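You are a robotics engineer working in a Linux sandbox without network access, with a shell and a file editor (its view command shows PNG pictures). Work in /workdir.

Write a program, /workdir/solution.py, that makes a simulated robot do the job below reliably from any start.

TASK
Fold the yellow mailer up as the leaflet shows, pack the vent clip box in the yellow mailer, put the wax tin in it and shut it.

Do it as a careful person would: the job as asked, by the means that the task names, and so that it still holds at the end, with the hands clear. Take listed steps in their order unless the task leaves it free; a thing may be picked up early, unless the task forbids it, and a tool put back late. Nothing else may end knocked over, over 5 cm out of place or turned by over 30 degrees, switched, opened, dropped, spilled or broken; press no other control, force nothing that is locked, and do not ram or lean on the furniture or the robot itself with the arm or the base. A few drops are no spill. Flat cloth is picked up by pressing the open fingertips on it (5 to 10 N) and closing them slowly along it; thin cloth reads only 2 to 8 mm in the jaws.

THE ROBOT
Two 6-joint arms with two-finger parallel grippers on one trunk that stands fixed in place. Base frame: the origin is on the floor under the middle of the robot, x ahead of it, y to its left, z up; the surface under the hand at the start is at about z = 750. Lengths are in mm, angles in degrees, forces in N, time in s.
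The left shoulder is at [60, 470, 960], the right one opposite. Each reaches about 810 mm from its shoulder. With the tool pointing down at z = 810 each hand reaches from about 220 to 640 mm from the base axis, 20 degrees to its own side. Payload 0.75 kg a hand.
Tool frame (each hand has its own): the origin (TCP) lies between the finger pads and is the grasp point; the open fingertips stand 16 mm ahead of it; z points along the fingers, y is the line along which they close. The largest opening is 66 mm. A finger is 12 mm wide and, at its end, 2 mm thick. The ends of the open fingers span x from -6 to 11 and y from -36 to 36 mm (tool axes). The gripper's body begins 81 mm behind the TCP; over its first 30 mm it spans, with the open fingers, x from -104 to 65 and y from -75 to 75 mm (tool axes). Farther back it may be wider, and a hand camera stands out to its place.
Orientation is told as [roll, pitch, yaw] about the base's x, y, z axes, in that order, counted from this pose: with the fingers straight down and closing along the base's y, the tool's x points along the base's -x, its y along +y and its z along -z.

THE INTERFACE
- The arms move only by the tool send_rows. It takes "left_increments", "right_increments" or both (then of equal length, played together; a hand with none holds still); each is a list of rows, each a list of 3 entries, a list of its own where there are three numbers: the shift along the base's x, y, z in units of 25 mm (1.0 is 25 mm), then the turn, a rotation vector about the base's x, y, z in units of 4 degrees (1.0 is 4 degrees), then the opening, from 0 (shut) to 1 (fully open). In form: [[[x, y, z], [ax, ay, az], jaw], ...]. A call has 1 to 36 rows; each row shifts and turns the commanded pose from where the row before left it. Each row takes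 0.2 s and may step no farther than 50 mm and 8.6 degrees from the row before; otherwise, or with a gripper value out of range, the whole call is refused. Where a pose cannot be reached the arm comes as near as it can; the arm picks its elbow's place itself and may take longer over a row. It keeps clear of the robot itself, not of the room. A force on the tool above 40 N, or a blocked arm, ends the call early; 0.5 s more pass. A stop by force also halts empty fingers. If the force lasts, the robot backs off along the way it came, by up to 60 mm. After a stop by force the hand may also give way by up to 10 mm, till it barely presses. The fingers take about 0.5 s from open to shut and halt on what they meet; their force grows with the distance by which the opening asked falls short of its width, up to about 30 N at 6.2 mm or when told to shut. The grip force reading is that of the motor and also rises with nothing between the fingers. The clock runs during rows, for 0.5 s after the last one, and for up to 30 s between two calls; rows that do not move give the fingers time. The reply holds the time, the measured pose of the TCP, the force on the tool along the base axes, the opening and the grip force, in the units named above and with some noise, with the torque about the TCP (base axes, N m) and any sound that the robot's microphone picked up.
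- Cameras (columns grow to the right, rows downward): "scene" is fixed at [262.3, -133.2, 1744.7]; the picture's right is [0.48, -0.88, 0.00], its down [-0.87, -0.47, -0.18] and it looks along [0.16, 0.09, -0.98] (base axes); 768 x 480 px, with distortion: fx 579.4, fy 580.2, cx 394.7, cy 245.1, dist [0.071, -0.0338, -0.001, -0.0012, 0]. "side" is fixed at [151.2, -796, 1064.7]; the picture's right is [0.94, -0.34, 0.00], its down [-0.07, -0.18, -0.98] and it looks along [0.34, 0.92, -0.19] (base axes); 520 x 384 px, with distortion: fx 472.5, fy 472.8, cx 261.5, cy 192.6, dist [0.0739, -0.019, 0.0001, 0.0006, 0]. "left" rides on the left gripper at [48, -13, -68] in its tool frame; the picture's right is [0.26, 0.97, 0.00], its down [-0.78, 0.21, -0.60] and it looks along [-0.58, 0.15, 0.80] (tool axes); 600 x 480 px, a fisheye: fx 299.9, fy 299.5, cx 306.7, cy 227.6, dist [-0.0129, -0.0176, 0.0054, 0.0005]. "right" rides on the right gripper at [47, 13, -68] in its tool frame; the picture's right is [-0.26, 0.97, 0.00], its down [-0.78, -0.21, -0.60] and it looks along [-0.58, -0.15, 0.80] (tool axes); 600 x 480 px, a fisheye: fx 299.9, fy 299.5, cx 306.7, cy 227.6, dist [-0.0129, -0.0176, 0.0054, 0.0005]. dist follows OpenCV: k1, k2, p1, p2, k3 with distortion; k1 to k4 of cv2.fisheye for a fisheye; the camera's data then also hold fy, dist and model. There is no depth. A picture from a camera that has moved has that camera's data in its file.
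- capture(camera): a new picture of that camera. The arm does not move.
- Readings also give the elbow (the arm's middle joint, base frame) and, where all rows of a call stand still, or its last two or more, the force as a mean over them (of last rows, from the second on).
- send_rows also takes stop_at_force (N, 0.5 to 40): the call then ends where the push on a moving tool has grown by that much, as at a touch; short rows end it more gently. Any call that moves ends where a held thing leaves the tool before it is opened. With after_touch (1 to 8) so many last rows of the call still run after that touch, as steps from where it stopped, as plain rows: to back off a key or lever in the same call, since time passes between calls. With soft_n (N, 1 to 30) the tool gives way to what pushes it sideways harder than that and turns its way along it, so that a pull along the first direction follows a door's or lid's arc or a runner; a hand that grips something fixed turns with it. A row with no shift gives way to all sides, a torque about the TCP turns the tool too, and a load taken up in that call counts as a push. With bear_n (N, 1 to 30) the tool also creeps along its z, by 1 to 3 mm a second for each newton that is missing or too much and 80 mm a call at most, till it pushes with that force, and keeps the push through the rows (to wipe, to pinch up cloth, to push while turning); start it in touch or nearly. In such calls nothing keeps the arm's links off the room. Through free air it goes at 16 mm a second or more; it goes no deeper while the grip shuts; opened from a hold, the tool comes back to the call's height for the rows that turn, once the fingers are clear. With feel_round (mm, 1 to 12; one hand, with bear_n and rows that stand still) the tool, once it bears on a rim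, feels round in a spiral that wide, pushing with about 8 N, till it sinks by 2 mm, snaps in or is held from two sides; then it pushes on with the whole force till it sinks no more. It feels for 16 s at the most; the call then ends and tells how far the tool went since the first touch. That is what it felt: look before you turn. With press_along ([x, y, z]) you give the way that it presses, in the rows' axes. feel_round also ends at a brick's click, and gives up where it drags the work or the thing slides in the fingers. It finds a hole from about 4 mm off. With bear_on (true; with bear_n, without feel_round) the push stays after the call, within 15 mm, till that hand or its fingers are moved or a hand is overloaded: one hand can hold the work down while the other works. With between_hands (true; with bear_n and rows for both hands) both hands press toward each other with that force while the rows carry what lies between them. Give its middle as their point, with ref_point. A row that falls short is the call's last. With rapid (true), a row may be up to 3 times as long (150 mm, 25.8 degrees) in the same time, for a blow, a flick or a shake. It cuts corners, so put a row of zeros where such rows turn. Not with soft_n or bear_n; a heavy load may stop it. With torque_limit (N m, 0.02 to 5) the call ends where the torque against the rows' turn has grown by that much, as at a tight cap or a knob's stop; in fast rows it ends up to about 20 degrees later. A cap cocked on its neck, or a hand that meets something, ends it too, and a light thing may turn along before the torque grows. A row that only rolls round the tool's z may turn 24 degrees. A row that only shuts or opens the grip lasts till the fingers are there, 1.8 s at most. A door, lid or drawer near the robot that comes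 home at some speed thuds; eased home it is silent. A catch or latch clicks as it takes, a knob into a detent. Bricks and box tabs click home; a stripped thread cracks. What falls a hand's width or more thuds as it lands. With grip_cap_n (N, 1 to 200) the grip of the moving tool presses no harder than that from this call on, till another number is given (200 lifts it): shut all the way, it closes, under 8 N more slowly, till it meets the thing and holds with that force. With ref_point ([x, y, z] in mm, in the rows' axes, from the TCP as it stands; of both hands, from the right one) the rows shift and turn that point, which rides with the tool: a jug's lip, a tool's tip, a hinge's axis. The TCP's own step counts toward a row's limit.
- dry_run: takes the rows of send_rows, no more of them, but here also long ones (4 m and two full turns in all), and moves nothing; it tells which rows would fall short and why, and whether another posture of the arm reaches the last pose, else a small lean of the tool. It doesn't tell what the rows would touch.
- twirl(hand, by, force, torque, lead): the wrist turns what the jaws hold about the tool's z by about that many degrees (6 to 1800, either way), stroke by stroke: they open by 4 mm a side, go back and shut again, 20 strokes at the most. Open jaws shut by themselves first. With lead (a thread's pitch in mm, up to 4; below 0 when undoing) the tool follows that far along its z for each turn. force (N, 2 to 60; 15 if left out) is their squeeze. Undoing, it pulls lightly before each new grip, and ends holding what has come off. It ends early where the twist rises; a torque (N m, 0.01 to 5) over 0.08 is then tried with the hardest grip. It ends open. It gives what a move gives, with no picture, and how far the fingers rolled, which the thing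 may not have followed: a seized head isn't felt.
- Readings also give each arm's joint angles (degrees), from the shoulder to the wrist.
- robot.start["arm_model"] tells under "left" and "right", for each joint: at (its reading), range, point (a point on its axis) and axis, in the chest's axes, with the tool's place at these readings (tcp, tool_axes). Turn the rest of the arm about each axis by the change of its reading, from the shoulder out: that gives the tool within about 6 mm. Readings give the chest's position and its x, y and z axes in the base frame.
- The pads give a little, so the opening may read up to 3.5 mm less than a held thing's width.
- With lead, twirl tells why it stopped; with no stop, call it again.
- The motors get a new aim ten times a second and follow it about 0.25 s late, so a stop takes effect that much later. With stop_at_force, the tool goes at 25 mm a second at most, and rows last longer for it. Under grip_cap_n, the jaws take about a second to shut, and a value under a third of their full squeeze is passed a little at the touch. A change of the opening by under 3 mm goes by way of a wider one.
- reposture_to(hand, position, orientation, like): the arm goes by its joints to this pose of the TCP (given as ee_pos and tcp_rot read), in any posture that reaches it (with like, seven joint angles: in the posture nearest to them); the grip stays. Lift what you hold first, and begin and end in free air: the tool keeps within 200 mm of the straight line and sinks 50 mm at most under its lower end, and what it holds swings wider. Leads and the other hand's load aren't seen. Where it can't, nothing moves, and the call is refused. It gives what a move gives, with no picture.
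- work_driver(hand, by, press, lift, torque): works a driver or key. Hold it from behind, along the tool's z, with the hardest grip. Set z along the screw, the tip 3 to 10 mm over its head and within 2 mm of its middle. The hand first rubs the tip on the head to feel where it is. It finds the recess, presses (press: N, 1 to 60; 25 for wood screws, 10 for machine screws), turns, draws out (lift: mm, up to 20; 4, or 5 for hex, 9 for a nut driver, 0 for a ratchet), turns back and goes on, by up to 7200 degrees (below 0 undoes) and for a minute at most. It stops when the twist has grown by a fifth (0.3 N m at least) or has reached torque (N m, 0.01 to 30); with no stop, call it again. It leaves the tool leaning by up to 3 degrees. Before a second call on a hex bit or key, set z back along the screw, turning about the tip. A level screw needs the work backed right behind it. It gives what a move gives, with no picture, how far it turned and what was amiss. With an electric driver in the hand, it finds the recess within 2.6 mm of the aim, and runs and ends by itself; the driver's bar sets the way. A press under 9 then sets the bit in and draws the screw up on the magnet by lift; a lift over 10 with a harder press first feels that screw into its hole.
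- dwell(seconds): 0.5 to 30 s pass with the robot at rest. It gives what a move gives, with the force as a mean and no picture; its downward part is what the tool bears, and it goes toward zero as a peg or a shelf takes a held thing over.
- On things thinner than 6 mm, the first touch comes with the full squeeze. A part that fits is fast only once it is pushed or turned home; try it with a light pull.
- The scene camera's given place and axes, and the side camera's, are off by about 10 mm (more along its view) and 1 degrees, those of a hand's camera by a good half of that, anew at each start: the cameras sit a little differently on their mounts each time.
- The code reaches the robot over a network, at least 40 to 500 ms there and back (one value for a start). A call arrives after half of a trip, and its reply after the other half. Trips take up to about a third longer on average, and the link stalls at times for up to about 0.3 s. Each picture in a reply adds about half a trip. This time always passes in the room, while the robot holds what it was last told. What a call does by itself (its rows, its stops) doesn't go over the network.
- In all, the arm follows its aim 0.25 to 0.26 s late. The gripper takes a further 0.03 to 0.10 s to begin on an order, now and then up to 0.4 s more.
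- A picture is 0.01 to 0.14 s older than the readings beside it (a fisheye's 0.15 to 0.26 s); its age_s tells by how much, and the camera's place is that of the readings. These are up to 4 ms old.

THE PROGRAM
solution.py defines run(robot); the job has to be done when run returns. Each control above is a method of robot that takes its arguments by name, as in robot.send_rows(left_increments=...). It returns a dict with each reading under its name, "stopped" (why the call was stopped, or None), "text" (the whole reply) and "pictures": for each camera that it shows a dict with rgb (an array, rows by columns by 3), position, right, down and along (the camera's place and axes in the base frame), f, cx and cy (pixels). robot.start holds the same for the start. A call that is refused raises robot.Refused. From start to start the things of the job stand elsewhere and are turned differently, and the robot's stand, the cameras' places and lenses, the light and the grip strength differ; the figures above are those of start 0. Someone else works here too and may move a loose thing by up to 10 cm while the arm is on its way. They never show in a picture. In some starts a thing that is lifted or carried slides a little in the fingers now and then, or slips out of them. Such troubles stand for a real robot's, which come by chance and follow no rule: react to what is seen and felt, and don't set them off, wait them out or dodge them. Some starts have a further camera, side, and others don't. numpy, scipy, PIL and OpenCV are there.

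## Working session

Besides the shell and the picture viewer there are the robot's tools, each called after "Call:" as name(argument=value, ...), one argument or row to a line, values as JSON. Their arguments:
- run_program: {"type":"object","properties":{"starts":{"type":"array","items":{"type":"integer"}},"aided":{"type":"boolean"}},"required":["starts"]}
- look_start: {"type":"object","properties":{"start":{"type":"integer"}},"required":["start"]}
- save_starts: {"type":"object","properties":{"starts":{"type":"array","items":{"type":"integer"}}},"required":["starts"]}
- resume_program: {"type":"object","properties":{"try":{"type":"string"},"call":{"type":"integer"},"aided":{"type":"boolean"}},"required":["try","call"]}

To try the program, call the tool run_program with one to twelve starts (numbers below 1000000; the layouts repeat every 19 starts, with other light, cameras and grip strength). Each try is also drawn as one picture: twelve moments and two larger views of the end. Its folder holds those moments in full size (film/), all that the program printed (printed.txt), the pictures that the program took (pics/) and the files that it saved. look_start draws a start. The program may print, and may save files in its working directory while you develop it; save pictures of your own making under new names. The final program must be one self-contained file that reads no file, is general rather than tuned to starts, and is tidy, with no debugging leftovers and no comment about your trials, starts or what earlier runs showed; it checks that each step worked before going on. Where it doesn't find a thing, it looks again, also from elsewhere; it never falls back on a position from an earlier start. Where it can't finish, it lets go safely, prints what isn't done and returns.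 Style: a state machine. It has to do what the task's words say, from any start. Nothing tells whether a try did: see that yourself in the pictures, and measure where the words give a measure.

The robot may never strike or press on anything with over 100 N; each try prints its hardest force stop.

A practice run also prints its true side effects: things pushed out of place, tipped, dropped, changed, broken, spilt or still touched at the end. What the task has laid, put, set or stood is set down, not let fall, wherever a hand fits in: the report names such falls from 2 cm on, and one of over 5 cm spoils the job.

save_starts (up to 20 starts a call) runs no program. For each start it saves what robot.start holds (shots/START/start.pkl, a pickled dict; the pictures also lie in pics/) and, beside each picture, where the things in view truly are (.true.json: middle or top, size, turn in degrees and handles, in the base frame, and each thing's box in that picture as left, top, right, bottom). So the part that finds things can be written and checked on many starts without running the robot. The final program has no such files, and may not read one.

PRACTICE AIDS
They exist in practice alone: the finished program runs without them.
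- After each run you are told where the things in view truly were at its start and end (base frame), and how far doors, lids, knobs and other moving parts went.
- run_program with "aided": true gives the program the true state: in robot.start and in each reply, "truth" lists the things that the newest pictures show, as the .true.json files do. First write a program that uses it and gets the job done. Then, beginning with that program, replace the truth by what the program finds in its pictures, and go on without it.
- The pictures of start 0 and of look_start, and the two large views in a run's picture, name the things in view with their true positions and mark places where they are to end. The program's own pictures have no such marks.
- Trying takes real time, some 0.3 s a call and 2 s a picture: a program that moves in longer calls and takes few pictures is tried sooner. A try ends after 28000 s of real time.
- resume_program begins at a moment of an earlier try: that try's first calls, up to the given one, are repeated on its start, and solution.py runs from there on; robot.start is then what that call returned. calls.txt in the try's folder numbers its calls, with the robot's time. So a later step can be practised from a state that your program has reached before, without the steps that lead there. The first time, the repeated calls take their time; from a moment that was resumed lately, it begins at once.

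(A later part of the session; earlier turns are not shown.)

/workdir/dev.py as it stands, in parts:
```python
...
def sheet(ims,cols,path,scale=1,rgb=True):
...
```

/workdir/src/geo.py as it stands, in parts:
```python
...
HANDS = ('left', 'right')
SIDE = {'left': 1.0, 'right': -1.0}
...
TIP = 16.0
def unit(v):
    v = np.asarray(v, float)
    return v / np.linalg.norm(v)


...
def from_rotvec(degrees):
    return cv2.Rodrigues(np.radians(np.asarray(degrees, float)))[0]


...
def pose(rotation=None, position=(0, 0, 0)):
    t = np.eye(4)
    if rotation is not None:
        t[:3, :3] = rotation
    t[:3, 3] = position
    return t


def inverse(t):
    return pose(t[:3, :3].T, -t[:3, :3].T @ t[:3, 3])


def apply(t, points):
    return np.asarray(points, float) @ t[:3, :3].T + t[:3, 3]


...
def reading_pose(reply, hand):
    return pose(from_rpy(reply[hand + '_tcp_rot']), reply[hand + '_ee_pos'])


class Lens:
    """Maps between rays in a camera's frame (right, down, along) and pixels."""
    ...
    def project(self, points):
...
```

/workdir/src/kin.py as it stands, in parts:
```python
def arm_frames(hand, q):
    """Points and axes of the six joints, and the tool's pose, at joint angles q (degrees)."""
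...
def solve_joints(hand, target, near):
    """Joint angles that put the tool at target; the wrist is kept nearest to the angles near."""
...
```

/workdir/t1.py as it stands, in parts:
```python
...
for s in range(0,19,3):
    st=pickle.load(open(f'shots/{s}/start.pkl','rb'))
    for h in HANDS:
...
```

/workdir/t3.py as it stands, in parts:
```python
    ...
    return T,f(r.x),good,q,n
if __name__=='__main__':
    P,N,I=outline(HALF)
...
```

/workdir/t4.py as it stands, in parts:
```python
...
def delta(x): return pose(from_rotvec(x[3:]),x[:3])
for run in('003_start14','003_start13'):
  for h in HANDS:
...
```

Call:
run_program(
  starts=[0,14],
)

```text
start 0: the program ran to its end; ended at 154 s after 83 calls; force stops 0; side effects: none; picture: runs/004_start0/film.png
truly, at the start (base frame, mm): yellow mailer middle [361.0, 2.0, 751.0], turned -79.0 degrees; vent clip box middle [459.0, 228.0, 758.0], turned -75.0 degrees; yellow mailer inside top [365.0, 2.0, 753.0], turned -79.0 degrees; wax tin middle [540.0, -219.0, 758.0], turned 13.0 degrees; yellow mailer left front ear middle [267.0, 96.0, 751.0], turned to -0.0 degrees (shut 90.0, open 0.0); yellow mailer right front ear middle [308.0, -120.0, 751.0], turned to -0.0 degrees (shut 90.0, open 0.0); yellow mailer left outer wall middle [338.0, 122.0, 751.0], turned to -0.0 degrees (shut 90.0, open 0.0); yellow mailer left wall top middle [332.0, 155.0, 751.0], turned to -0.0 degrees (shut 90.0, open 0.0); yellow mailer front wall middle [287.0, -13.0, 751.0], turned to 0.0 degrees (shut 90.0, open 0.0); yellow mailer left inner wall middle [326.0, 186.0, 751.0], turned to -0.0 degrees (shut 90.0, open 0.0); yellow mailer right outer wall middle [384.0, -119.0, 751.0], turned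 to -0.0 degrees (shut 90.0, open 0.0); yellow mailer right wall top middle [390.0, -151.0, 751.0], turned to -0.0 degrees (shut 90.0, open 0.0); yellow mailer left back ear middle [413.0, 124.0, 751.0], turned to 0.0 degrees (shut 90.0, open 0.0); yellow mailer right inner wall middle [396.0, -183.0, 751.0], turned to -0.0 degrees (shut 90.0, open 0.0); yellow mailer back wall middle [436.0, 16.0, 751.0], turned to -0.0 degrees (shut 90.0, open 0.0); yellow mailer right back ear middle [455.0, -93.0, 751.0], turned to 0.0 degrees (shut 90.0, open 0.0)
truly, at the end (base frame, mm): yellow mailer middle [361.0, 2.0, 751.0], turned -79.0 degrees; vent clip box middle [459.0, 228.0, 758.0], turned -75.0 degrees; yellow mailer inside top [365.0, 2.0, 753.0], turned -79.0 degrees; wax tin middle [540.0, -219.0, 758.0], turned 13.0 degrees; pivot cap middle [315.0, 365.0, 756.0], turned -90.0 degrees; yellow mailer left inner wall middle [326.0, 186.0, 751.0], turned to -0.0 degrees (shut 90.0, open 0.0); green cloth middle [308.0, -516.0, 769.0]; yellow mailer left wall top middle [332.0, 155.0, 751.0], turned to -0.0 degrees (shut 90.0, open 0.0); spoiler middle [315.0, 450.0, 758.0], turned -90.0 degrees; yellow mailer left outer wall middle [338.0, 122.0, 751.0], turned to -0.0 degrees (shut 90.0, open 0.0); pivot cap middle [380.0, 465.0, 756.0], turned -90.0 degrees; yellow mailer left front ear middle [267.0, 96.0, 751.0], turned to -0.0 degrees (shut 90.0, open 0.0); yellow mailer left back ear middle [413.0, 124.0, 751.0], turned to 0.0 degrees (shut 90.0, open 0.0); orange cloth middle [497.0, 390.0, 757.0]; pink cloth middle [461.0, -538.0, 764.0]; cloth tray middle [520.0, 390.0, 757.0], turned -90.0 degrees
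truly, parts that move: yellow mailer left front ear turns from 90 (shut) to 0 (open) degrees: -0 at the start, -0 to -0 on the way, -0 at the end; yellow mailer right front ear turns from 90 (shut) to 0 (open) degrees: -0 at the start, -0 to -0 on the way, -0 at the end; yellow mailer left outer wall turns from 90 (shut) to 0 (open) degrees: -0 at the start, -0 to -0 on the way, -0 at the end; yellow mailer left wall top turns from 90 (shut) to 0 (open) degrees: -0 at the start, -0 to -0 on the way, -0 at the end; yellow mailer front wall turns from 90 (shut) to 0 (open) degrees: 0 at the start, 0 to 0 on the way, 0 at the end; yellow mailer left inner wall turns from 90 (shut) to 0 (open) degrees: -0 at the start, -0 to -0 on the way, -0 at the end; yellow mailer right outer wall turns from 90 (shut) to 0 (open) degrees: -0 at the start, -0 to -0 on the way, -0 at the end; yellow mailer right wall top turns from 90 (shut) to 0 (open) degrees: -0 at the start, -0 to -0 on the way, -0 at the end
[ 151.2 -796.  1064.7] [ 0.3  0.9 -0.2]

start 14: the program ran to its end; ended at 116 s after 52 calls; force stops 0; side effects: none; picture: runs/004_start14/film.png
truly, at the start (base frame, mm): yellow mailer middle [370.0, 50.0, 751.0], turned -90.0 degrees; vent clip box middle [470.0, 282.0, 758.0], turned 16.0 degrees; yellow mailer inside top [374.0, 50.0, 753.0], turned -90.0 degrees; wax tin middle [354.0, -222.0, 758.0], turned -72.0 degrees; yellow mailer left inner wall middle [370.0, 238.0, 751.0], turned to -0.0 degrees (shut 90.0, open 0.0); yellow mailer left wall top middle [370.0, 206.0, 751.0], turned to -0.0 degrees (shut 90.0, open 0.0); yellow mailer left outer wall middle [370.0, 173.0, 751.0], turned to -0.0 degrees (shut 90.0, open 0.0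); yellow mailer left front ear middle [296.0, 160.0, 751.0], turned to -0.0 degrees (shut 90.0, open 0.0); yellow mailer left back ear middle [445.0, 160.0, 751.0], turned to 0.0 degrees (shut 90.0, open 0.0); yellow mailer right front ear middle [296.0, -60.0, 751.0], turned to -0.0 degrees (shut 90.0, open 0.0); yellow mailer right outer wall middle [370.0, -73.0, 751.0], turned to -0.0 degrees (shut 90.0, open 0.0); yellow mailer right wall top middle [370.0, -106.0, 751.0], turned to -0.0 degrees (shut 90.0, open 0.0); pivot cap middle [315.0, 415.0, 756.0], turned -90.0 degrees; yellow mailer right inner wall middle [370.0, -138.0, 751.0], turned to -0.0 degrees (shut 90.0, open 0.0); yellow mailer front wall middle [294.0, 50.0, 751.0], turned to 0.0 degrees (shut 90.0, open 0.0); yellow mailer left lid wing middle [520.0, 153.0, 751.0], turned to 0.0 degrees (shut 90.0, open 0.0)
truly, at the end (base frame, mm): yellow mailer middle [370.0, 50.0, 751.0], turned -90.0 degrees; vent clip box middle [470.0, 282.0, 758.0], turned 16.0 degrees; yellow mailer inside top [374.0, 50.0, 753.0], turned -90.0 degrees; wax tin middle [354.0, -222.0, 758.0], turned -72.0 degrees; yellow mailer left inner wall middle [370.0, 238.0, 751.0], turned to -0.0 degrees (shut 90.0, open 0.0); yellow mailer left wall top middle [370.0, 206.0, 751.0], turned to -0.0 degrees (shut 90.0, open 0.0); pivot cap middle [315.0, 415.0, 756.0], turned -90.0 degrees; yellow mailer left front ear middle [296.0, 160.0, 751.0], turned to -0.0 degrees (shut 90.0, open 0.0); yellow mailer left outer wall middle [370.0, 173.0, 751.0], turned to -0.0 degrees (shut 90.0, open 0.0); green cloth middle [308.0, -466.0, 769.0]; yellow mailer right inner wall middle [370.0, -138.0, 751.0], turned to -0.0 degrees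 (shut 90.0, open 0.0); yellow mailer right wall top middle [370.0, -106.0, 751.0], turned to -0.0 degrees (shut 90.0, open 0.0); yellow mailer left back ear middle [445.0, 160.0, 751.0], turned to 0.0 degrees (shut 90.0, open 0.0); spoiler middle [315.0, 500.0, 758.0], turned -90.0 degrees; yellow mailer right outer wall middle [370.0, -73.0, 751.0], turned to -0.0 degrees (shut 90.0, open 0.0); yellow mailer right front ear middle [296.0, -60.0, 751.0], turned to -0.0 degrees (shut 90.0, open 0.0)
truly, parts that move: yellow mailer left inner wall turns from 90 (shut) to 0 (open) degrees: -0 at the start, -0 to -0 on the way, -0 at the end; yellow mailer left wall top turns from 90 (shut) to 0 (open) degrees: -0 at the start, -0 to -0 on the way, -0 at the end; yellow mailer left outer wall turns from 90 (shut) to 0 (open) degrees: -0 at the start, -0 to -0 on the way, -0 at the end; yellow mailer left front ear turns from 90 (shut) to 0 (open) degrees: -0 at the start, -0 to -0 on the way, -0 at the end; yellow mailer left back ear turns from 90 (shut) to 0 (open) degrees: 0 at the start, 0 to 0 on the way, 0 at the end; yellow mailer right front ear turns from 90 (shut) to 0 (open) degrees: -0 at the start, -0 to -0 on the way, -0 at the end; yellow mailer right outer wall turns from 90 (shut) to 0 (open) degrees: -0 at the start, -0 to -0 on the way, -0 at the end; yellow mailer right wall top turns from 90 (shut) to 0 (open) degrees: -0 at the start, -0 to -0 on the way, -0 at the end
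[ 180.5 -739.4 1173.6] [ 0.3  0.9 -0.4]
```

```bash
cd /workdir; cat > t5.py <<'E'
exec(open('dev.py').read())
for run in('004_start0','004_start14'):
    LOG,PICS=pickle.load(open(f'runs/{run}/log.pkl','rb'))
    for h in HANDS:
        q=np.array([np.delete(r[h+'_joint angles'],2) for c,r in LOG[:52]])
        qc=np.array([solve_joints(h,c[h],qq) for (c,r),qq in zip(LOG,q)])
        e=qc-q; dq=np.diff(q,axis=0,prepend=q[:1])
        print(run,h)
        for b in range(3):
            sl=slice(2+17*b,18+17*b); out=''
            for j in range(6):
                p=e[sl,j][dq[sl,j]>.7];m=e[sl,j][dq[sl,j]<-.7]
                out+=' | %5.2f %4.2f sd%4.2f'%((p.mean()+m.mean())/2,(p.mean()-m.mean())/2,np.r_[p-p.mean(),m-m.mean()].std())
            print(out)
LOG,PICS=pickle.load(open(f'runs/004_start0/log.pkl','rb'))
sheet([p[2]['rgb'][0:260,130:400] for p in PICS[:10]],5,'pics/a.png',1.4)
E
python3 t5.py
```

```text
004_start0 left
 |  0.18 0.19 sd0.11 |  0.25 0.65 sd0.11 | -0.33 0.38 sd0.21 | -0.34 0.20 sd0.15 | -0.11 0.10 sd0.12 |  0.20 0.11 sd0.19
 |  0.43 0.20 sd0.08 | -0.69 0.79 sd0.19 | -0.08 0.13 sd0.21 | -0.92 0.20 sd0.08 | -0.90 0.32 sd0.17 | -0.31 0.02 sd0.20
 |  0.48 0.22 sd0.11 |  0.83 0.42 sd0.17 | -0.17 0.39 sd0.15 | -0.89 0.15 sd0.29 | -0.69 0.14 sd0.17 |  0.75 -0.13 sd0.30
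004_start0 right
 |  0.11 0.09 sd0.10 |  0.15 0.70 sd0.16 | -0.36 0.34 sd0.15 | -0.37 0.13 sd0.09 |  0.09 0.20 sd0.13 |  0.12 0.15 sd0.13
 |  0.34 0.09 sd0.10 | -0.81 0.86 sd0.13 | -0.24 0.29 sd0.20 | -0.81 0.14 sd0.09 | -0.65 0.28 sd0.14 | -0.14 0.12 sd0.12
 |  0.34 0.18 sd0.12 |  0.66 0.43 sd0.11 | -0.38 0.41 sd0.14 | -0.93 0.20 sd0.16 | -0.39 0.20 sd0.21 |  0.67 0.01 sd0.26
004_start14 left
 |  0.01 0.12 sd0.17 | -0.12 0.76 sd0.13 | -0.44 0.65 sd0.10 |  0.06 0.18 sd0.09 | -0.03 0.12 sd0.16 |  0.01 0.10 sd0.33
 |  0.28 0.16 sd0.11 | -0.61 0.80 sd0.22 | -0.36 0.27 sd0.35 | -0.53 0.13 sd0.12 | -0.33 0.30 sd0.24 | -0.23 0.23 sd0.19
 |  0.20 0.11 sd0.12 |  0.51 0.44 sd0.13 | -0.19 0.52 sd0.16 | -0.29 0.07 sd0.18 | -0.40 0.16 sd0.21 |  0.14 -0.04 sd0.18
004_start14 right
 |  0.26 0.19 sd0.11 |  0.13 0.58 sd0.16 | -0.22 0.43 sd0.20 | -0.32 0.14 sd0.11 | -0.15 0.19 sd0.13 |  0.37 0.14 sd0.11
 |  0.46 0.19 sd0.10 | -0.73 0.87 sd0.20 | -0.03 0.18 sd0.28 | -0.77 0.18 sd0.14 | -0.92 0.30 sd0.16 | -0.23 0.08 sd0.15
 |  0.50 0.14 sd0.22 |  0.82 0.40 sd0.20 | -0.12 0.43 sd0.17 | -0.76 0.14 sd0.22 | -0.79 0.15 sd0.16 |  0.82 0.02 sd0.28
```

View /workdir/pics/a.png

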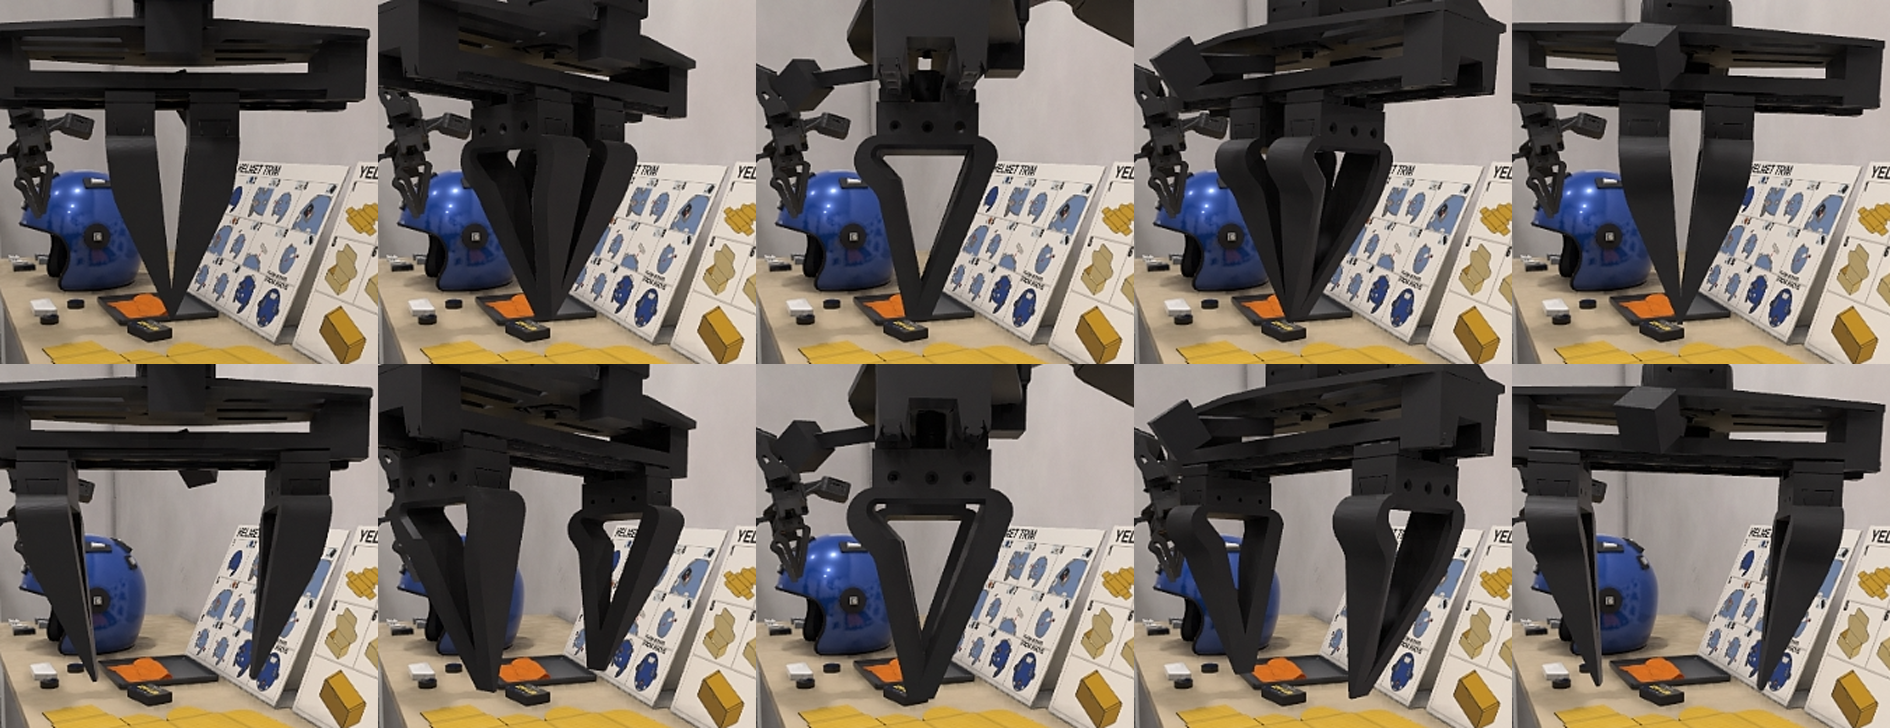

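```bash
cd /workdir; cat > t5.py <<'E'
exec(open('dev.py').read())
def grav(h,q):
    P,A,T=arm_frames(h,q)
    # point masses: upper arm, forearm, wrist, hand
    m=[(0.8,1,P[1]+.68*(P[2]-P[1])),(0.32,2,P[2]+.35*(P[3]-P[2])),(0.41,3,P[2]+.84*(P[3]-P[2])),(0.115,4,P[3]+45*T[:3,2]),(0.75,5,P[3]+100*T[:3,2]-10*T[:3,0])]
    return np.array([sum(A[j]@np.cross(p-P[j],[0,0,9.81*k])/1000 for k,l,p in m if l>=j) for j in range(6)])
D=[]
for run in('004_start0','004_start14'):
    LOG,PICS=pickle.load(open(f'runs/{run}/log.pkl','rb'))
    for h in HANDS:
        q=np.array([np.delete(r[h+'_joint angles'],2) for c,r in LOG[:52]])
        D.append((h,q,np.diff(q,axis=0,prepend=q[:1]),np.array([grav(h,x) for x in q]),[c[h] for c,r in LOG[:52]]))
for d in D:
  def res(x):
    h,q,dq,g,C=d
    qc=np.array([solve_joints(h,pose(c[:3,:3]@from_rotvec(x[3:6]),c[:3,3]+x[:3]),qq) for c,qq in zip(C,q)])
    e=qc-q-np.sign(dq)*(x[6:12]+x[12:18]*abs(g))-x[18:24]*g
    return e*(abs(dq)>.7)
  r=least_squares(lambda x:np.r_[res(x).ravel(),x[12:24]*.2],np.zeros(24))
  print(r.x.reshape(4,6),res(r.x).std(0),'\n',d[3][[5,22,40]])
E
python3 t5.py
```

```text
[[ 0.39 -0.1   8.48  1.1  -0.66 -0.09]
 [ 0.2   0.21 -0.54  0.16  0.13  0.03]
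 [ 0.    0.07  0.24  0.08  0.28 -0.24]
 [ 0.    0.14  0.15  0.5   0.51  0.1 ]] [0.07 0.12 0.16 0.15 0.16 0.19] 
 [[ 0.   -5.92 -3.82 -0.07 -0.04  0.  ]
 [ 0.   -8.06 -3.5   0.45  0.25 -0.05]
 [ 0.   -3.05 -3.88  0.01 -0.29 -0.02]]
[[-0.64  0.1   6.15 -1.   -0.47  0.09]
 [ 0.11  0.18  0.45  0.16  0.22  0.1 ]
 [-0.    0.08 -0.01 -0.06  0.11 -0.03]
 [ 0.    0.15  0.1   0.36  0.39 -0.26]] [0.09 0.1  0.15 0.1  0.15 0.14] 
 [[ 0.   -5.94 -3.82 -0.07 -0.04  0.  ]
 [ 0.   -8.08 -3.49  0.45  0.25 -0.05]
 [ 0.   -3.08 -3.86  0.01 -0.28 -0.02]]
[[ 0.34  0.15  5.97  0.59 -0.66 -0.07]
 [ 0.13  0.26 -1.11  0.13  0.11  0.1 ]
 [ 0.    0.07  0.43 -0.01  0.46  0.74]
 [ 0.    0.15  0.11  0.49  0.33  0.6 ]] [0.11 0.12 0.19 0.12 0.18 0.19] 
 [[ 0.   -5.98 -3.81 -0.07 -0.04  0.  ]
 [ 0.   -8.05 -3.48  0.45  0.25 -0.05]
 [ 0.   -3.09 -3.87  0.   -0.28 -0.02]]
[[ 0.41 -0.28  8.67 -1.02 -0.65 -0.04]
 [ 0.16  0.09 -0.04  0.11  0.22  0.1 ]
 [-0.    0.09  0.12  0.15  0.02 -0.33]
 [ 0.    0.15  0.13  0.64  0.55  0.47]] [0.12 0.15 0.21 0.12 0.16 0.18] 
 [[ 0.   -5.94 -3.82 -0.07 -0.05  0.  ]
 [ 0.   -8.09 -3.5   0.45  0.25 -0.05]
 [ 0.   -3.07 -3.88  0.01 -0.29 -0.02]]
```

```bash
cd /workdir; cat > t6.py <<'E'
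exec(open('dev.py').read())
def frustum(sh,gap,s,d):
    x0,w,ta,tb,ti,to,t0,g0=sh
    return np.array([[x,s*y,TIP-d] for x,y in((x0-w/2-d*ta,gap/2+g0+d*ti),(x0+w/2+d*tb,gap/2+g0+d*ti),(x0+w/2+d*tb,gap/2+g0+t0+d*to),(x0-w/2-d*ta,gap/2+g0+t0+d*to))])
def delta(x): return pose(from_rotvec(x[3:]),x[:3])
CAM={h:pose(np.array([[.2588*s,-.7765,-.5745],[.9659,.2081*s,.1539*s],[0,-.5948,.8039]]),[47.3,-12.5*s,-68.4]) for h,s in SIDE.items()}
def edges(sh,gap,C):
    # silhouette edge samples: list of (3d point, tangent, inside point)
    out=[]
    for s in(1,-1):
        a,b=frustum(sh,gap,s,0),frustum(sh,gap,s,32); V=np.r_[a,b]; mid=V.mean(0); o=C[:3,3]
        for i,j in [(k,(k+1)%4) for k in range(4)]+[(k,k+4) for k in range(4)]:
            n=np.cross(V[i]-o,V[j]-o); side=(V-o)@unit(n)
            if (side>-1e-3).all() or (side<1e-3).all():
                L=np.linalg.norm(V[i]-V[j])
                if L>5: out+=[(s,i,j,t) for t in np.linspace(1.5/L,1-1.5/L,8 if L<15 else 14)]
    return out
def pts(sh,gap,E):
    V={s:np.r_[frustum(sh,gap,s,0),frustum(sh,gap,s,32)] for s in(1,-1)}
    return np.array([V[s][i]*(1-t)+V[s][j]*t for s,i,j,t in E]),np.array([unit(V[s][j]-V[s][i]) for s,i,j,t in E]),np.array([V[s].mean(0) for s,i,j,t in E])
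def search(pic,C,P,Tn,Mid,R):
    lens=Lens(pic);Ci=inverse(C)
    p=lens.project(apply(Ci,P));t=lens.project(apply(Ci,P+Tn*.5))-p;o=p-lens.project(apply(Ci,Mid))
    n=np.stack([t[:,1],-t[:,0]],1); n/=np.linalg.norm(n,axis=1,keepdims=True); n*=np.sign((n*o).sum(1))[:,None]
    V=cv2.GaussianBlur(pic['rgb'].astype(np.float32)[...,:2].mean(2),(0,0),.7)
    s=np.arange(-R-5,R+5.01,.5);q=(p[:,None]+n[:,None]*s[None,:,None]).astype(np.float32)
    v=cv2.remap(V,q[...,0],q[...,1],cv2.INTER_LINEAR)
    g=v[:,12:-8]-v[:,8:-12]; gg=g*(v[:,2:-18]<62)*(v[:,:-20]<62)
    k=np.clip(gg.argmax(1),1,g.shape[1]-2); i=np.arange(len(k)); a,b,d=g[i,k-1],g[i,k],g[i,k+1]
    good=(gg[i,k]>12)&(b>=a)&(b>=d)
    return p+n*(s[10:-10][k]+.25*(a-d)/np.minimum(a-2*b+d,-1e-3))[:,None],n,good
if __name__=='__main__':
    items=[]
    for run in('003_start14','003_start13'):
        L=pickle.load(open(f'runs/{run}/log.pkl','rb'))
        for h,ks in(('right',(0,1,7,8)),('left',(10,11,17,18))):
            items.append((h,[(L[k][2],L[k][1][h+'_width']) for k in ks]))
    LOG,PICS=pickle.load(open(f'runs/004_start0/log.pkl','rb'))
    items.append(('right',[(p[2],p[1]['right_width']) for p in PICS[10:15]]))
    print([p[1]['right_width'] for p in PICS[10:15]])
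    for s in range(19):
        st=pickle.load(open(f'shots/{s}/start.pkl','rb'))
        for h in HANDS: items.append((h,[(st['pictures'][h],st[h+'_width'])]))
    sh=np.array([0,12,.36,.36,.07,.42,1.5,0]); xs=np.zeros((len(items),6))
    prior=np.array([1/5]*3+[1/.5]*3)*.5
    for R in(30,20,10,5,3,3):
        obs=[]
        for m,(h,ps) in enumerate(items):
            ob=[]
            for pic,gap in ps:
                C=CAM[h]@delta(xs[m]);E=edges(sh,gap,C);q,n,good=search(pic,C,*pts(sh,gap,E),R)
                if good.sum()>5: ob.append((Lens(pic),gap,[e for e,g in zip(E,good) if g],q[good],n[good]))
            obs.append(ob)
            PP=[pts(sh,o[1],o[2])[0] for o in ob]
            f=lambda x:np.concatenate([((o[0].project(apply(inverse(CAM[h]@delta(x)),P))-o[3])*o[4]).sum(1) for o,P in zip(ob,PP)]+[x*prior])
            r=least_squares(f,xs[m],loss='soft_l1' if R>5 else 'cauchy',f_scale=max(.5,R/10));xs[m]=r.x
        if R<=10:
            K=9
            def F(z):
                s=z[:8];o_=[(s[1]-12)*3,s[0]*3]
                for m in range(K):
                    x=z[8+6*m:14+6*m];h=items[m][0]
                    o_+=[((o[0].project(apply(inverse(CAM[h]@delta(x)),pts(s,o[1],o[2])[0]))-o[3])*o[4]).sum(1) for o in obs[m]]+[x*prior*[1,1,1,3,3,3]]
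                return np.hstack(o_)
            r=least_squares(F,np.r_[sh,xs[:K].ravel()],loss='cauchy',f_scale=.5,max_nfev=8);sh=r.x[:8];xs[:K]=r.x[8:].reshape(-1,6)
            print(R,sh.round(3).tolist(),np.median(abs(r.fun)))
    print(xs[:7]); 
    tt=np.array([(CAM[h]@delta(x))[:3,3]-CAM[h][:3,3] for (h,_),x in zip(items,xs)])[5:]
    print('tool-frame mean',np.median(tt,0),tt.mean(0),tt.std(0),xs[5:].std(0))
    ims=[]
    for m in(0,1,4,5,8,11):
        h,ps=items[m];pic,gap=ps[-1 if m!=4 else -2];im=cv2.resize(pic['rgb'],None,fx=2,fy=2);C=CAM[h]@delta(xs[m])
        for p in Lens(pic).project(apply(inverse(C),pts(sh,gap,edges(sh,gap,C))[0])): cv2.circle(im,tuple(int(a*2+1) for a in p),1,(255,0,0),-1)
        ims.append(im[200:600,250:950])
    sheet(ims,2,'pics/a.png')
E
python3 t6.py
```

```text
[65.7, 50.1, 33.1, 15.8, 0.0]
10 [-0.008, 11.992, 0.303, 0.351, 0.102, 0.432, 1.496, -0.035] 1.0364686535470187
5 [-0.14, 10.538, 0.127, 0.359, 0.055, 0.437, -0.217, 0.137] 0.3218009500396228
3 [-0.002, 9.345, 0.127, 0.359, 0.055, 0.437, -0.21, 0.143] 0.11623192873982523
3 [0.001, 12.591, 0.127, 0.359, 0.055, 0.437, -0.184, 0.169] 0.10873126904162422
[[  2.24  -1.91  12.13   0.02   0.     0.  ]
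 [  0.21   1.06  -1.29   0.01  -0.     0.01]
 [ -3.38   2.95 -10.27  -0.     0.02  -0.05]
 [ -1.47  -2.83   3.69   0.01   0.    -0.01]
 [ -1.97  -0.13  19.9    0.01   0.04   0.03]
 [ -1.32   1.64  -4.5   -0.     0.    -0.  ]
 [ -0.    -0.    -0.    -0.     0.    -0.  ]]
tool-frame mean [-0. -0.  0.] [-0.09 -0.41  0.28] [1.71 3.27 3.62] [3.22 1.12 3.89 0.03 0.04 0.05]
```

View /workdir/pics/a.png

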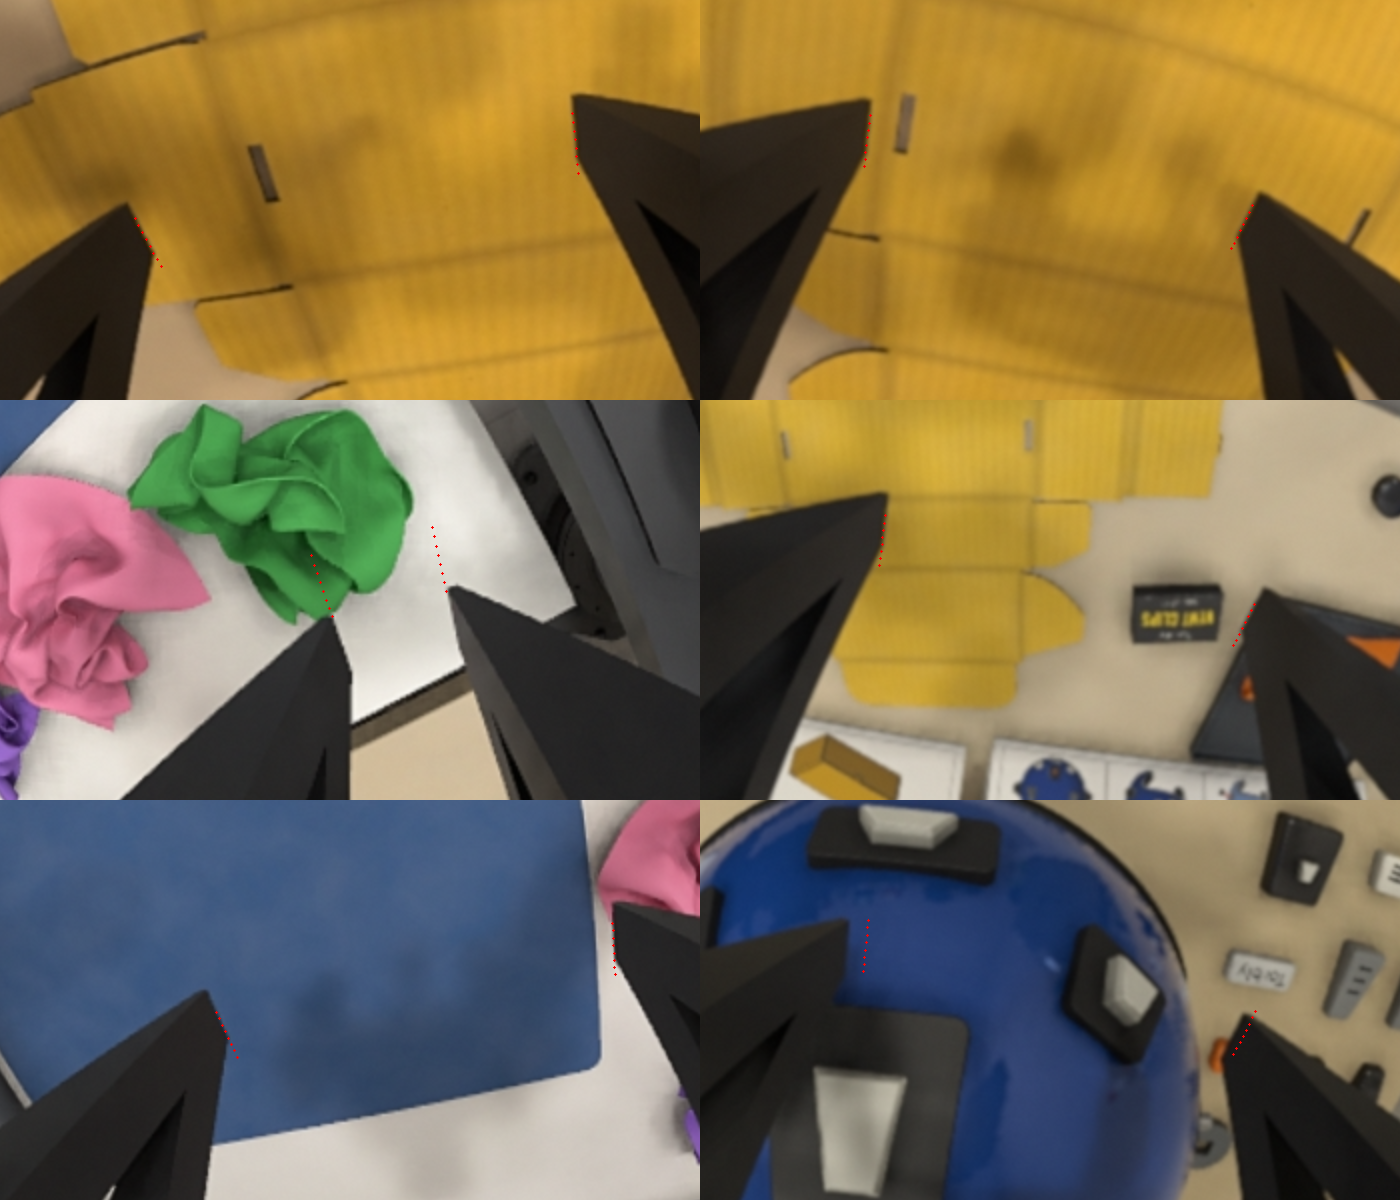

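```bash
cd /workdir; sed -i 's/x0,w,ta,tb,ti,to,t0,g0=sh/x0,w,ta,tb,ti,to,t0,g0=sh;t0=max(t0,.3)/; s/for R in(30,20,10,5,3,3)/for R in(30,30,20,15,10,10,5,5,3,3)/; s/sh=np.array(\[0,12,.36,.36,.07,.42,1.5,0\])/sh=np.array([0,11,.36,.33,.07,.42,1.,0])/; s/o_=\[(s\[1\]-12)\*3,s\[0\]\*3\]/o_=[(s[1]-12)*.3,s[0]*3,(s[6]-1)*2]/' t6.py; python3 t6.py
```

```text
[65.7, 50.1, 33.1, 15.8, 0.0]
10 [-0.014, 10.995, 0.274, 0.326, 0.091, 0.426, 0.997, -0.062] 0.5352034689879024
10 [-0.014, 10.995, 0.269, 0.321, 0.101, 0.424, 0.997, -0.062] 0.4430599241406963
5 [0.125, 9.863, 0.216, 0.314, 0.081, 0.454, 1.078, -0.436] 0.17025892182064548
5 [2.954, 9.857, 0.33, 0.22, 0.09, 0.412, 1.566, -0.216] 0.11255714694908914
3 [0.004, 9.9, 0.347, 0.209, 0.092, 0.409, 1.562, -0.152] 0.10658481555261973
3 [0.01, 9.894, 0.344, 0.21, 0.091, 0.407, 1.593, -0.133] 0.09505093582255639
[[ 1.86  0.16 13.75 -0.01  0.64  0.02]
 [-0.54  3.34  0.69  0.21  0.01  0.2 ]
 [-1.79  6.56 -6.39 -0.51  0.05 -0.3 ]
 [-2.52  0.82  7.06 -0.64 -0.27 -0.36]
 [-3.75 -6.69 14.67  0.58 -0.39  0.36]
 [-2.45  2.95 -2.14 -0.89  0.08 -0.24]
 [-4.25 -6.77 14.71  0.51 -0.07  0.31]]
tool-frame mean [-2.29 -1.25  0.73] [-1.52 -0.8   2.46] [3.8  3.14 8.77] [3.08 5.08 8.12 2.87 0.07 1.44]
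```

View /workdir/pics/a.png

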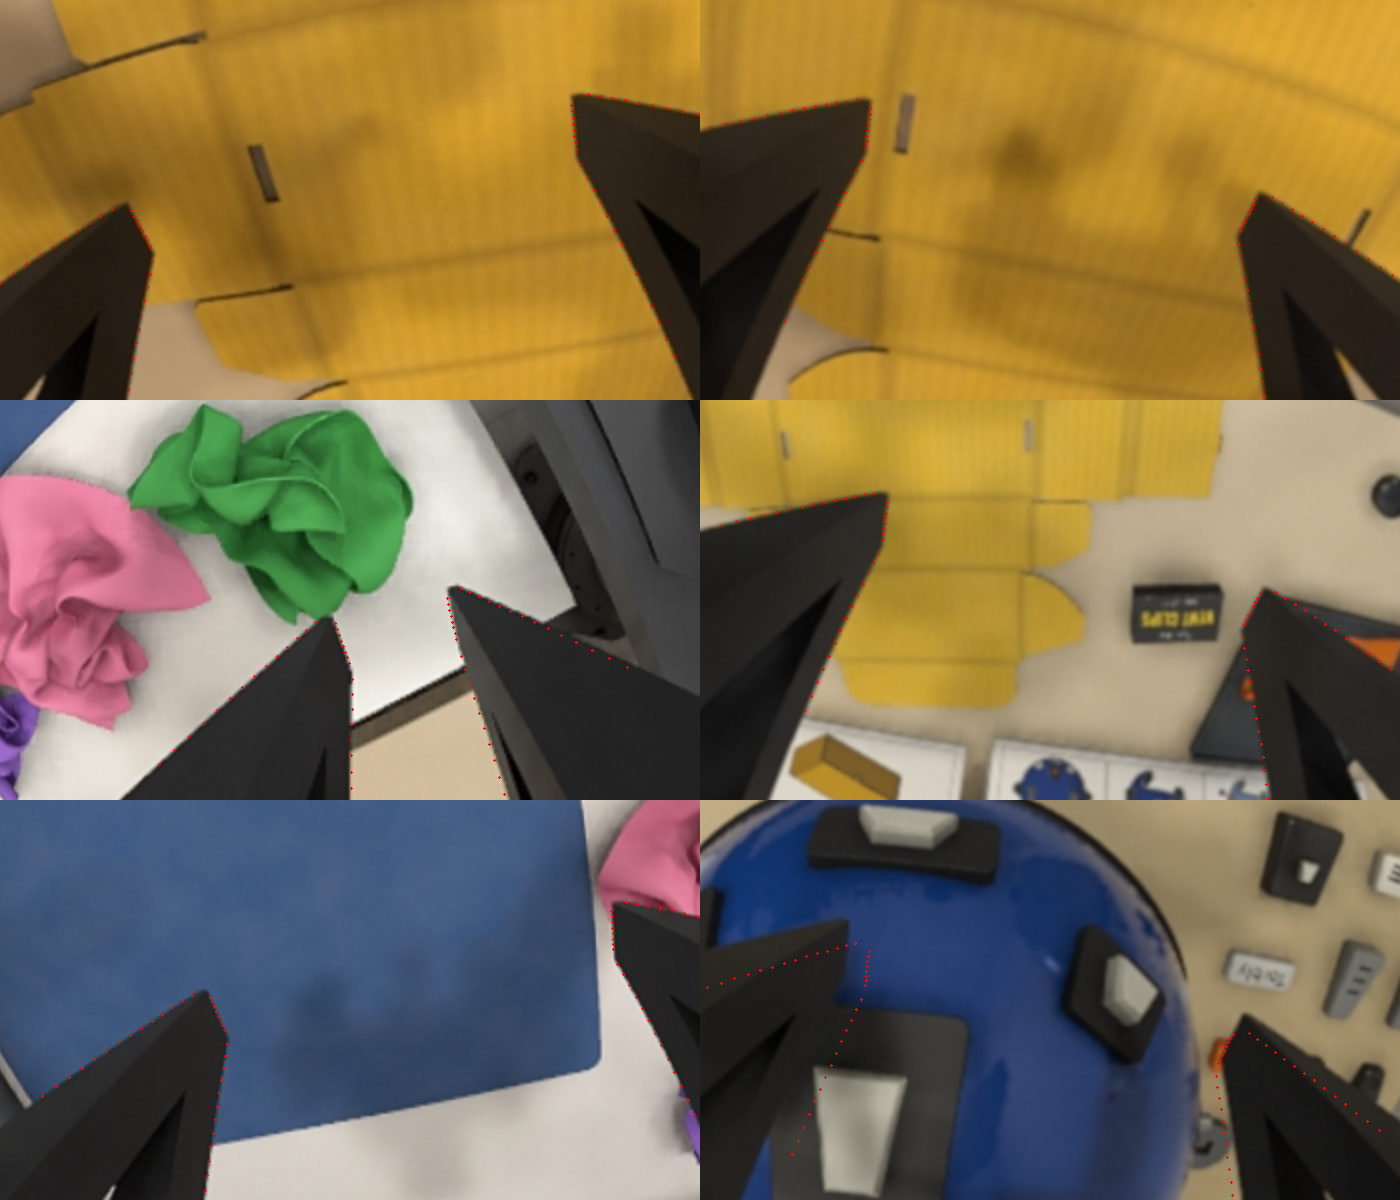

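```bash
cd /workdir; cat >> t5.py <<'E'
print('stiffness')
for run in('004_start0','004_start14'):
    LOG,PICS=pickle.load(open(f'runs/{run}/log.pkl','rb'))
    for h in HANDS:
        E=[];Tq=[];G=[]
        for c,r in LOG[2:52]:
            q=solve_joints(h,reading_pose(r,h),np.delete(r[h+'_joint angles'],2)); P,A,T=arm_frames(h,q)
            F=np.array(r[h+'_ft_force']);M=np.array(r[h+'_wrist_torque'])
            Tq.append([A[j]@(np.cross(T[:3,3]-P[j],F)/1000+M) for j in range(6)])
            E.append(solve_joints(h,pose(c[h][:3,:3]@from_rotvec([.9*SIDE[h],-.6,0]),c[h][:3,3]+[0,0,7.5]),q)-q);G.append(grav(h,q))
        E,Tq,G=map(np.array,(E,Tq,G)); o=''
        for j in range(6):
            A=np.c_[E[:,j],G[:,j],np.ones(len(E))];x=np.linalg.lstsq(A,Tq[:,j],rcond=None)[0]
            o+='| k%5.2f g%5.2f c%5.2f r%4.2f/%4.2f '%(*x,(A@x-Tq[:,j]).std(),Tq[:,j].std())
        print(o)
E
python3 t5.py | tail -5
```

```text
stiffness
| k-0.66 g 0.00 c-0.07 r0.50/0.52 | k-0.83 g 0.13 c 0.46 r0.64/0.82 | k-3.86 g 0.52 c-0.21 r1.05/1.74 | k-0.28 g 0.09 c-0.07 r0.21/0.22 | k-0.87 g-0.87 c-0.25 r1.17/1.21 | k 0.02 g-0.30 c-0.01 r0.03/0.03 
| k-0.60 g 0.00 c-0.04 r0.53/0.54 | k-0.75 g 0.08 c 0.16 r0.69/0.85 | k-3.27 g 1.66 c 3.76 r1.12/1.74 | k-0.16 g-0.05 c-0.01 r0.19/0.19 | k-0.79 g-0.76 c-0.10 r1.26/1.29 | k-0.00 g-0.17 c-0.00 r0.03/0.03 
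| k-0.85 g 0.00 c-0.18 r0.51/0.53 | k-0.89 g 0.05 c-0.20 r0.89/1.07 | k-2.98 g-0.52 c-4.03 r1.25/1.97 | k-0.24 g 0.03 c 0.07 r0.26/0.26 | k-0.42 g-0.28 c-0.18 r1.27/1.28 | k-0.01 g-0.16 c-0.00 r0.03/0.03 
| k-1.18 g 0.00 c 0.05 r0.47/0.54 | k-0.73 g 0.07 c 0.18 r0.77/0.91 | k-3.48 g 0.86 c 1.40 r1.22/1.98 | k-0.27 g 0.04 c-0.02 r0.25/0.26 | k-0.35 g-0.78 c-0.31 r1.28/1.30 | k 0.00 g 0.21 c 0.01 r0.03/0.03 
```

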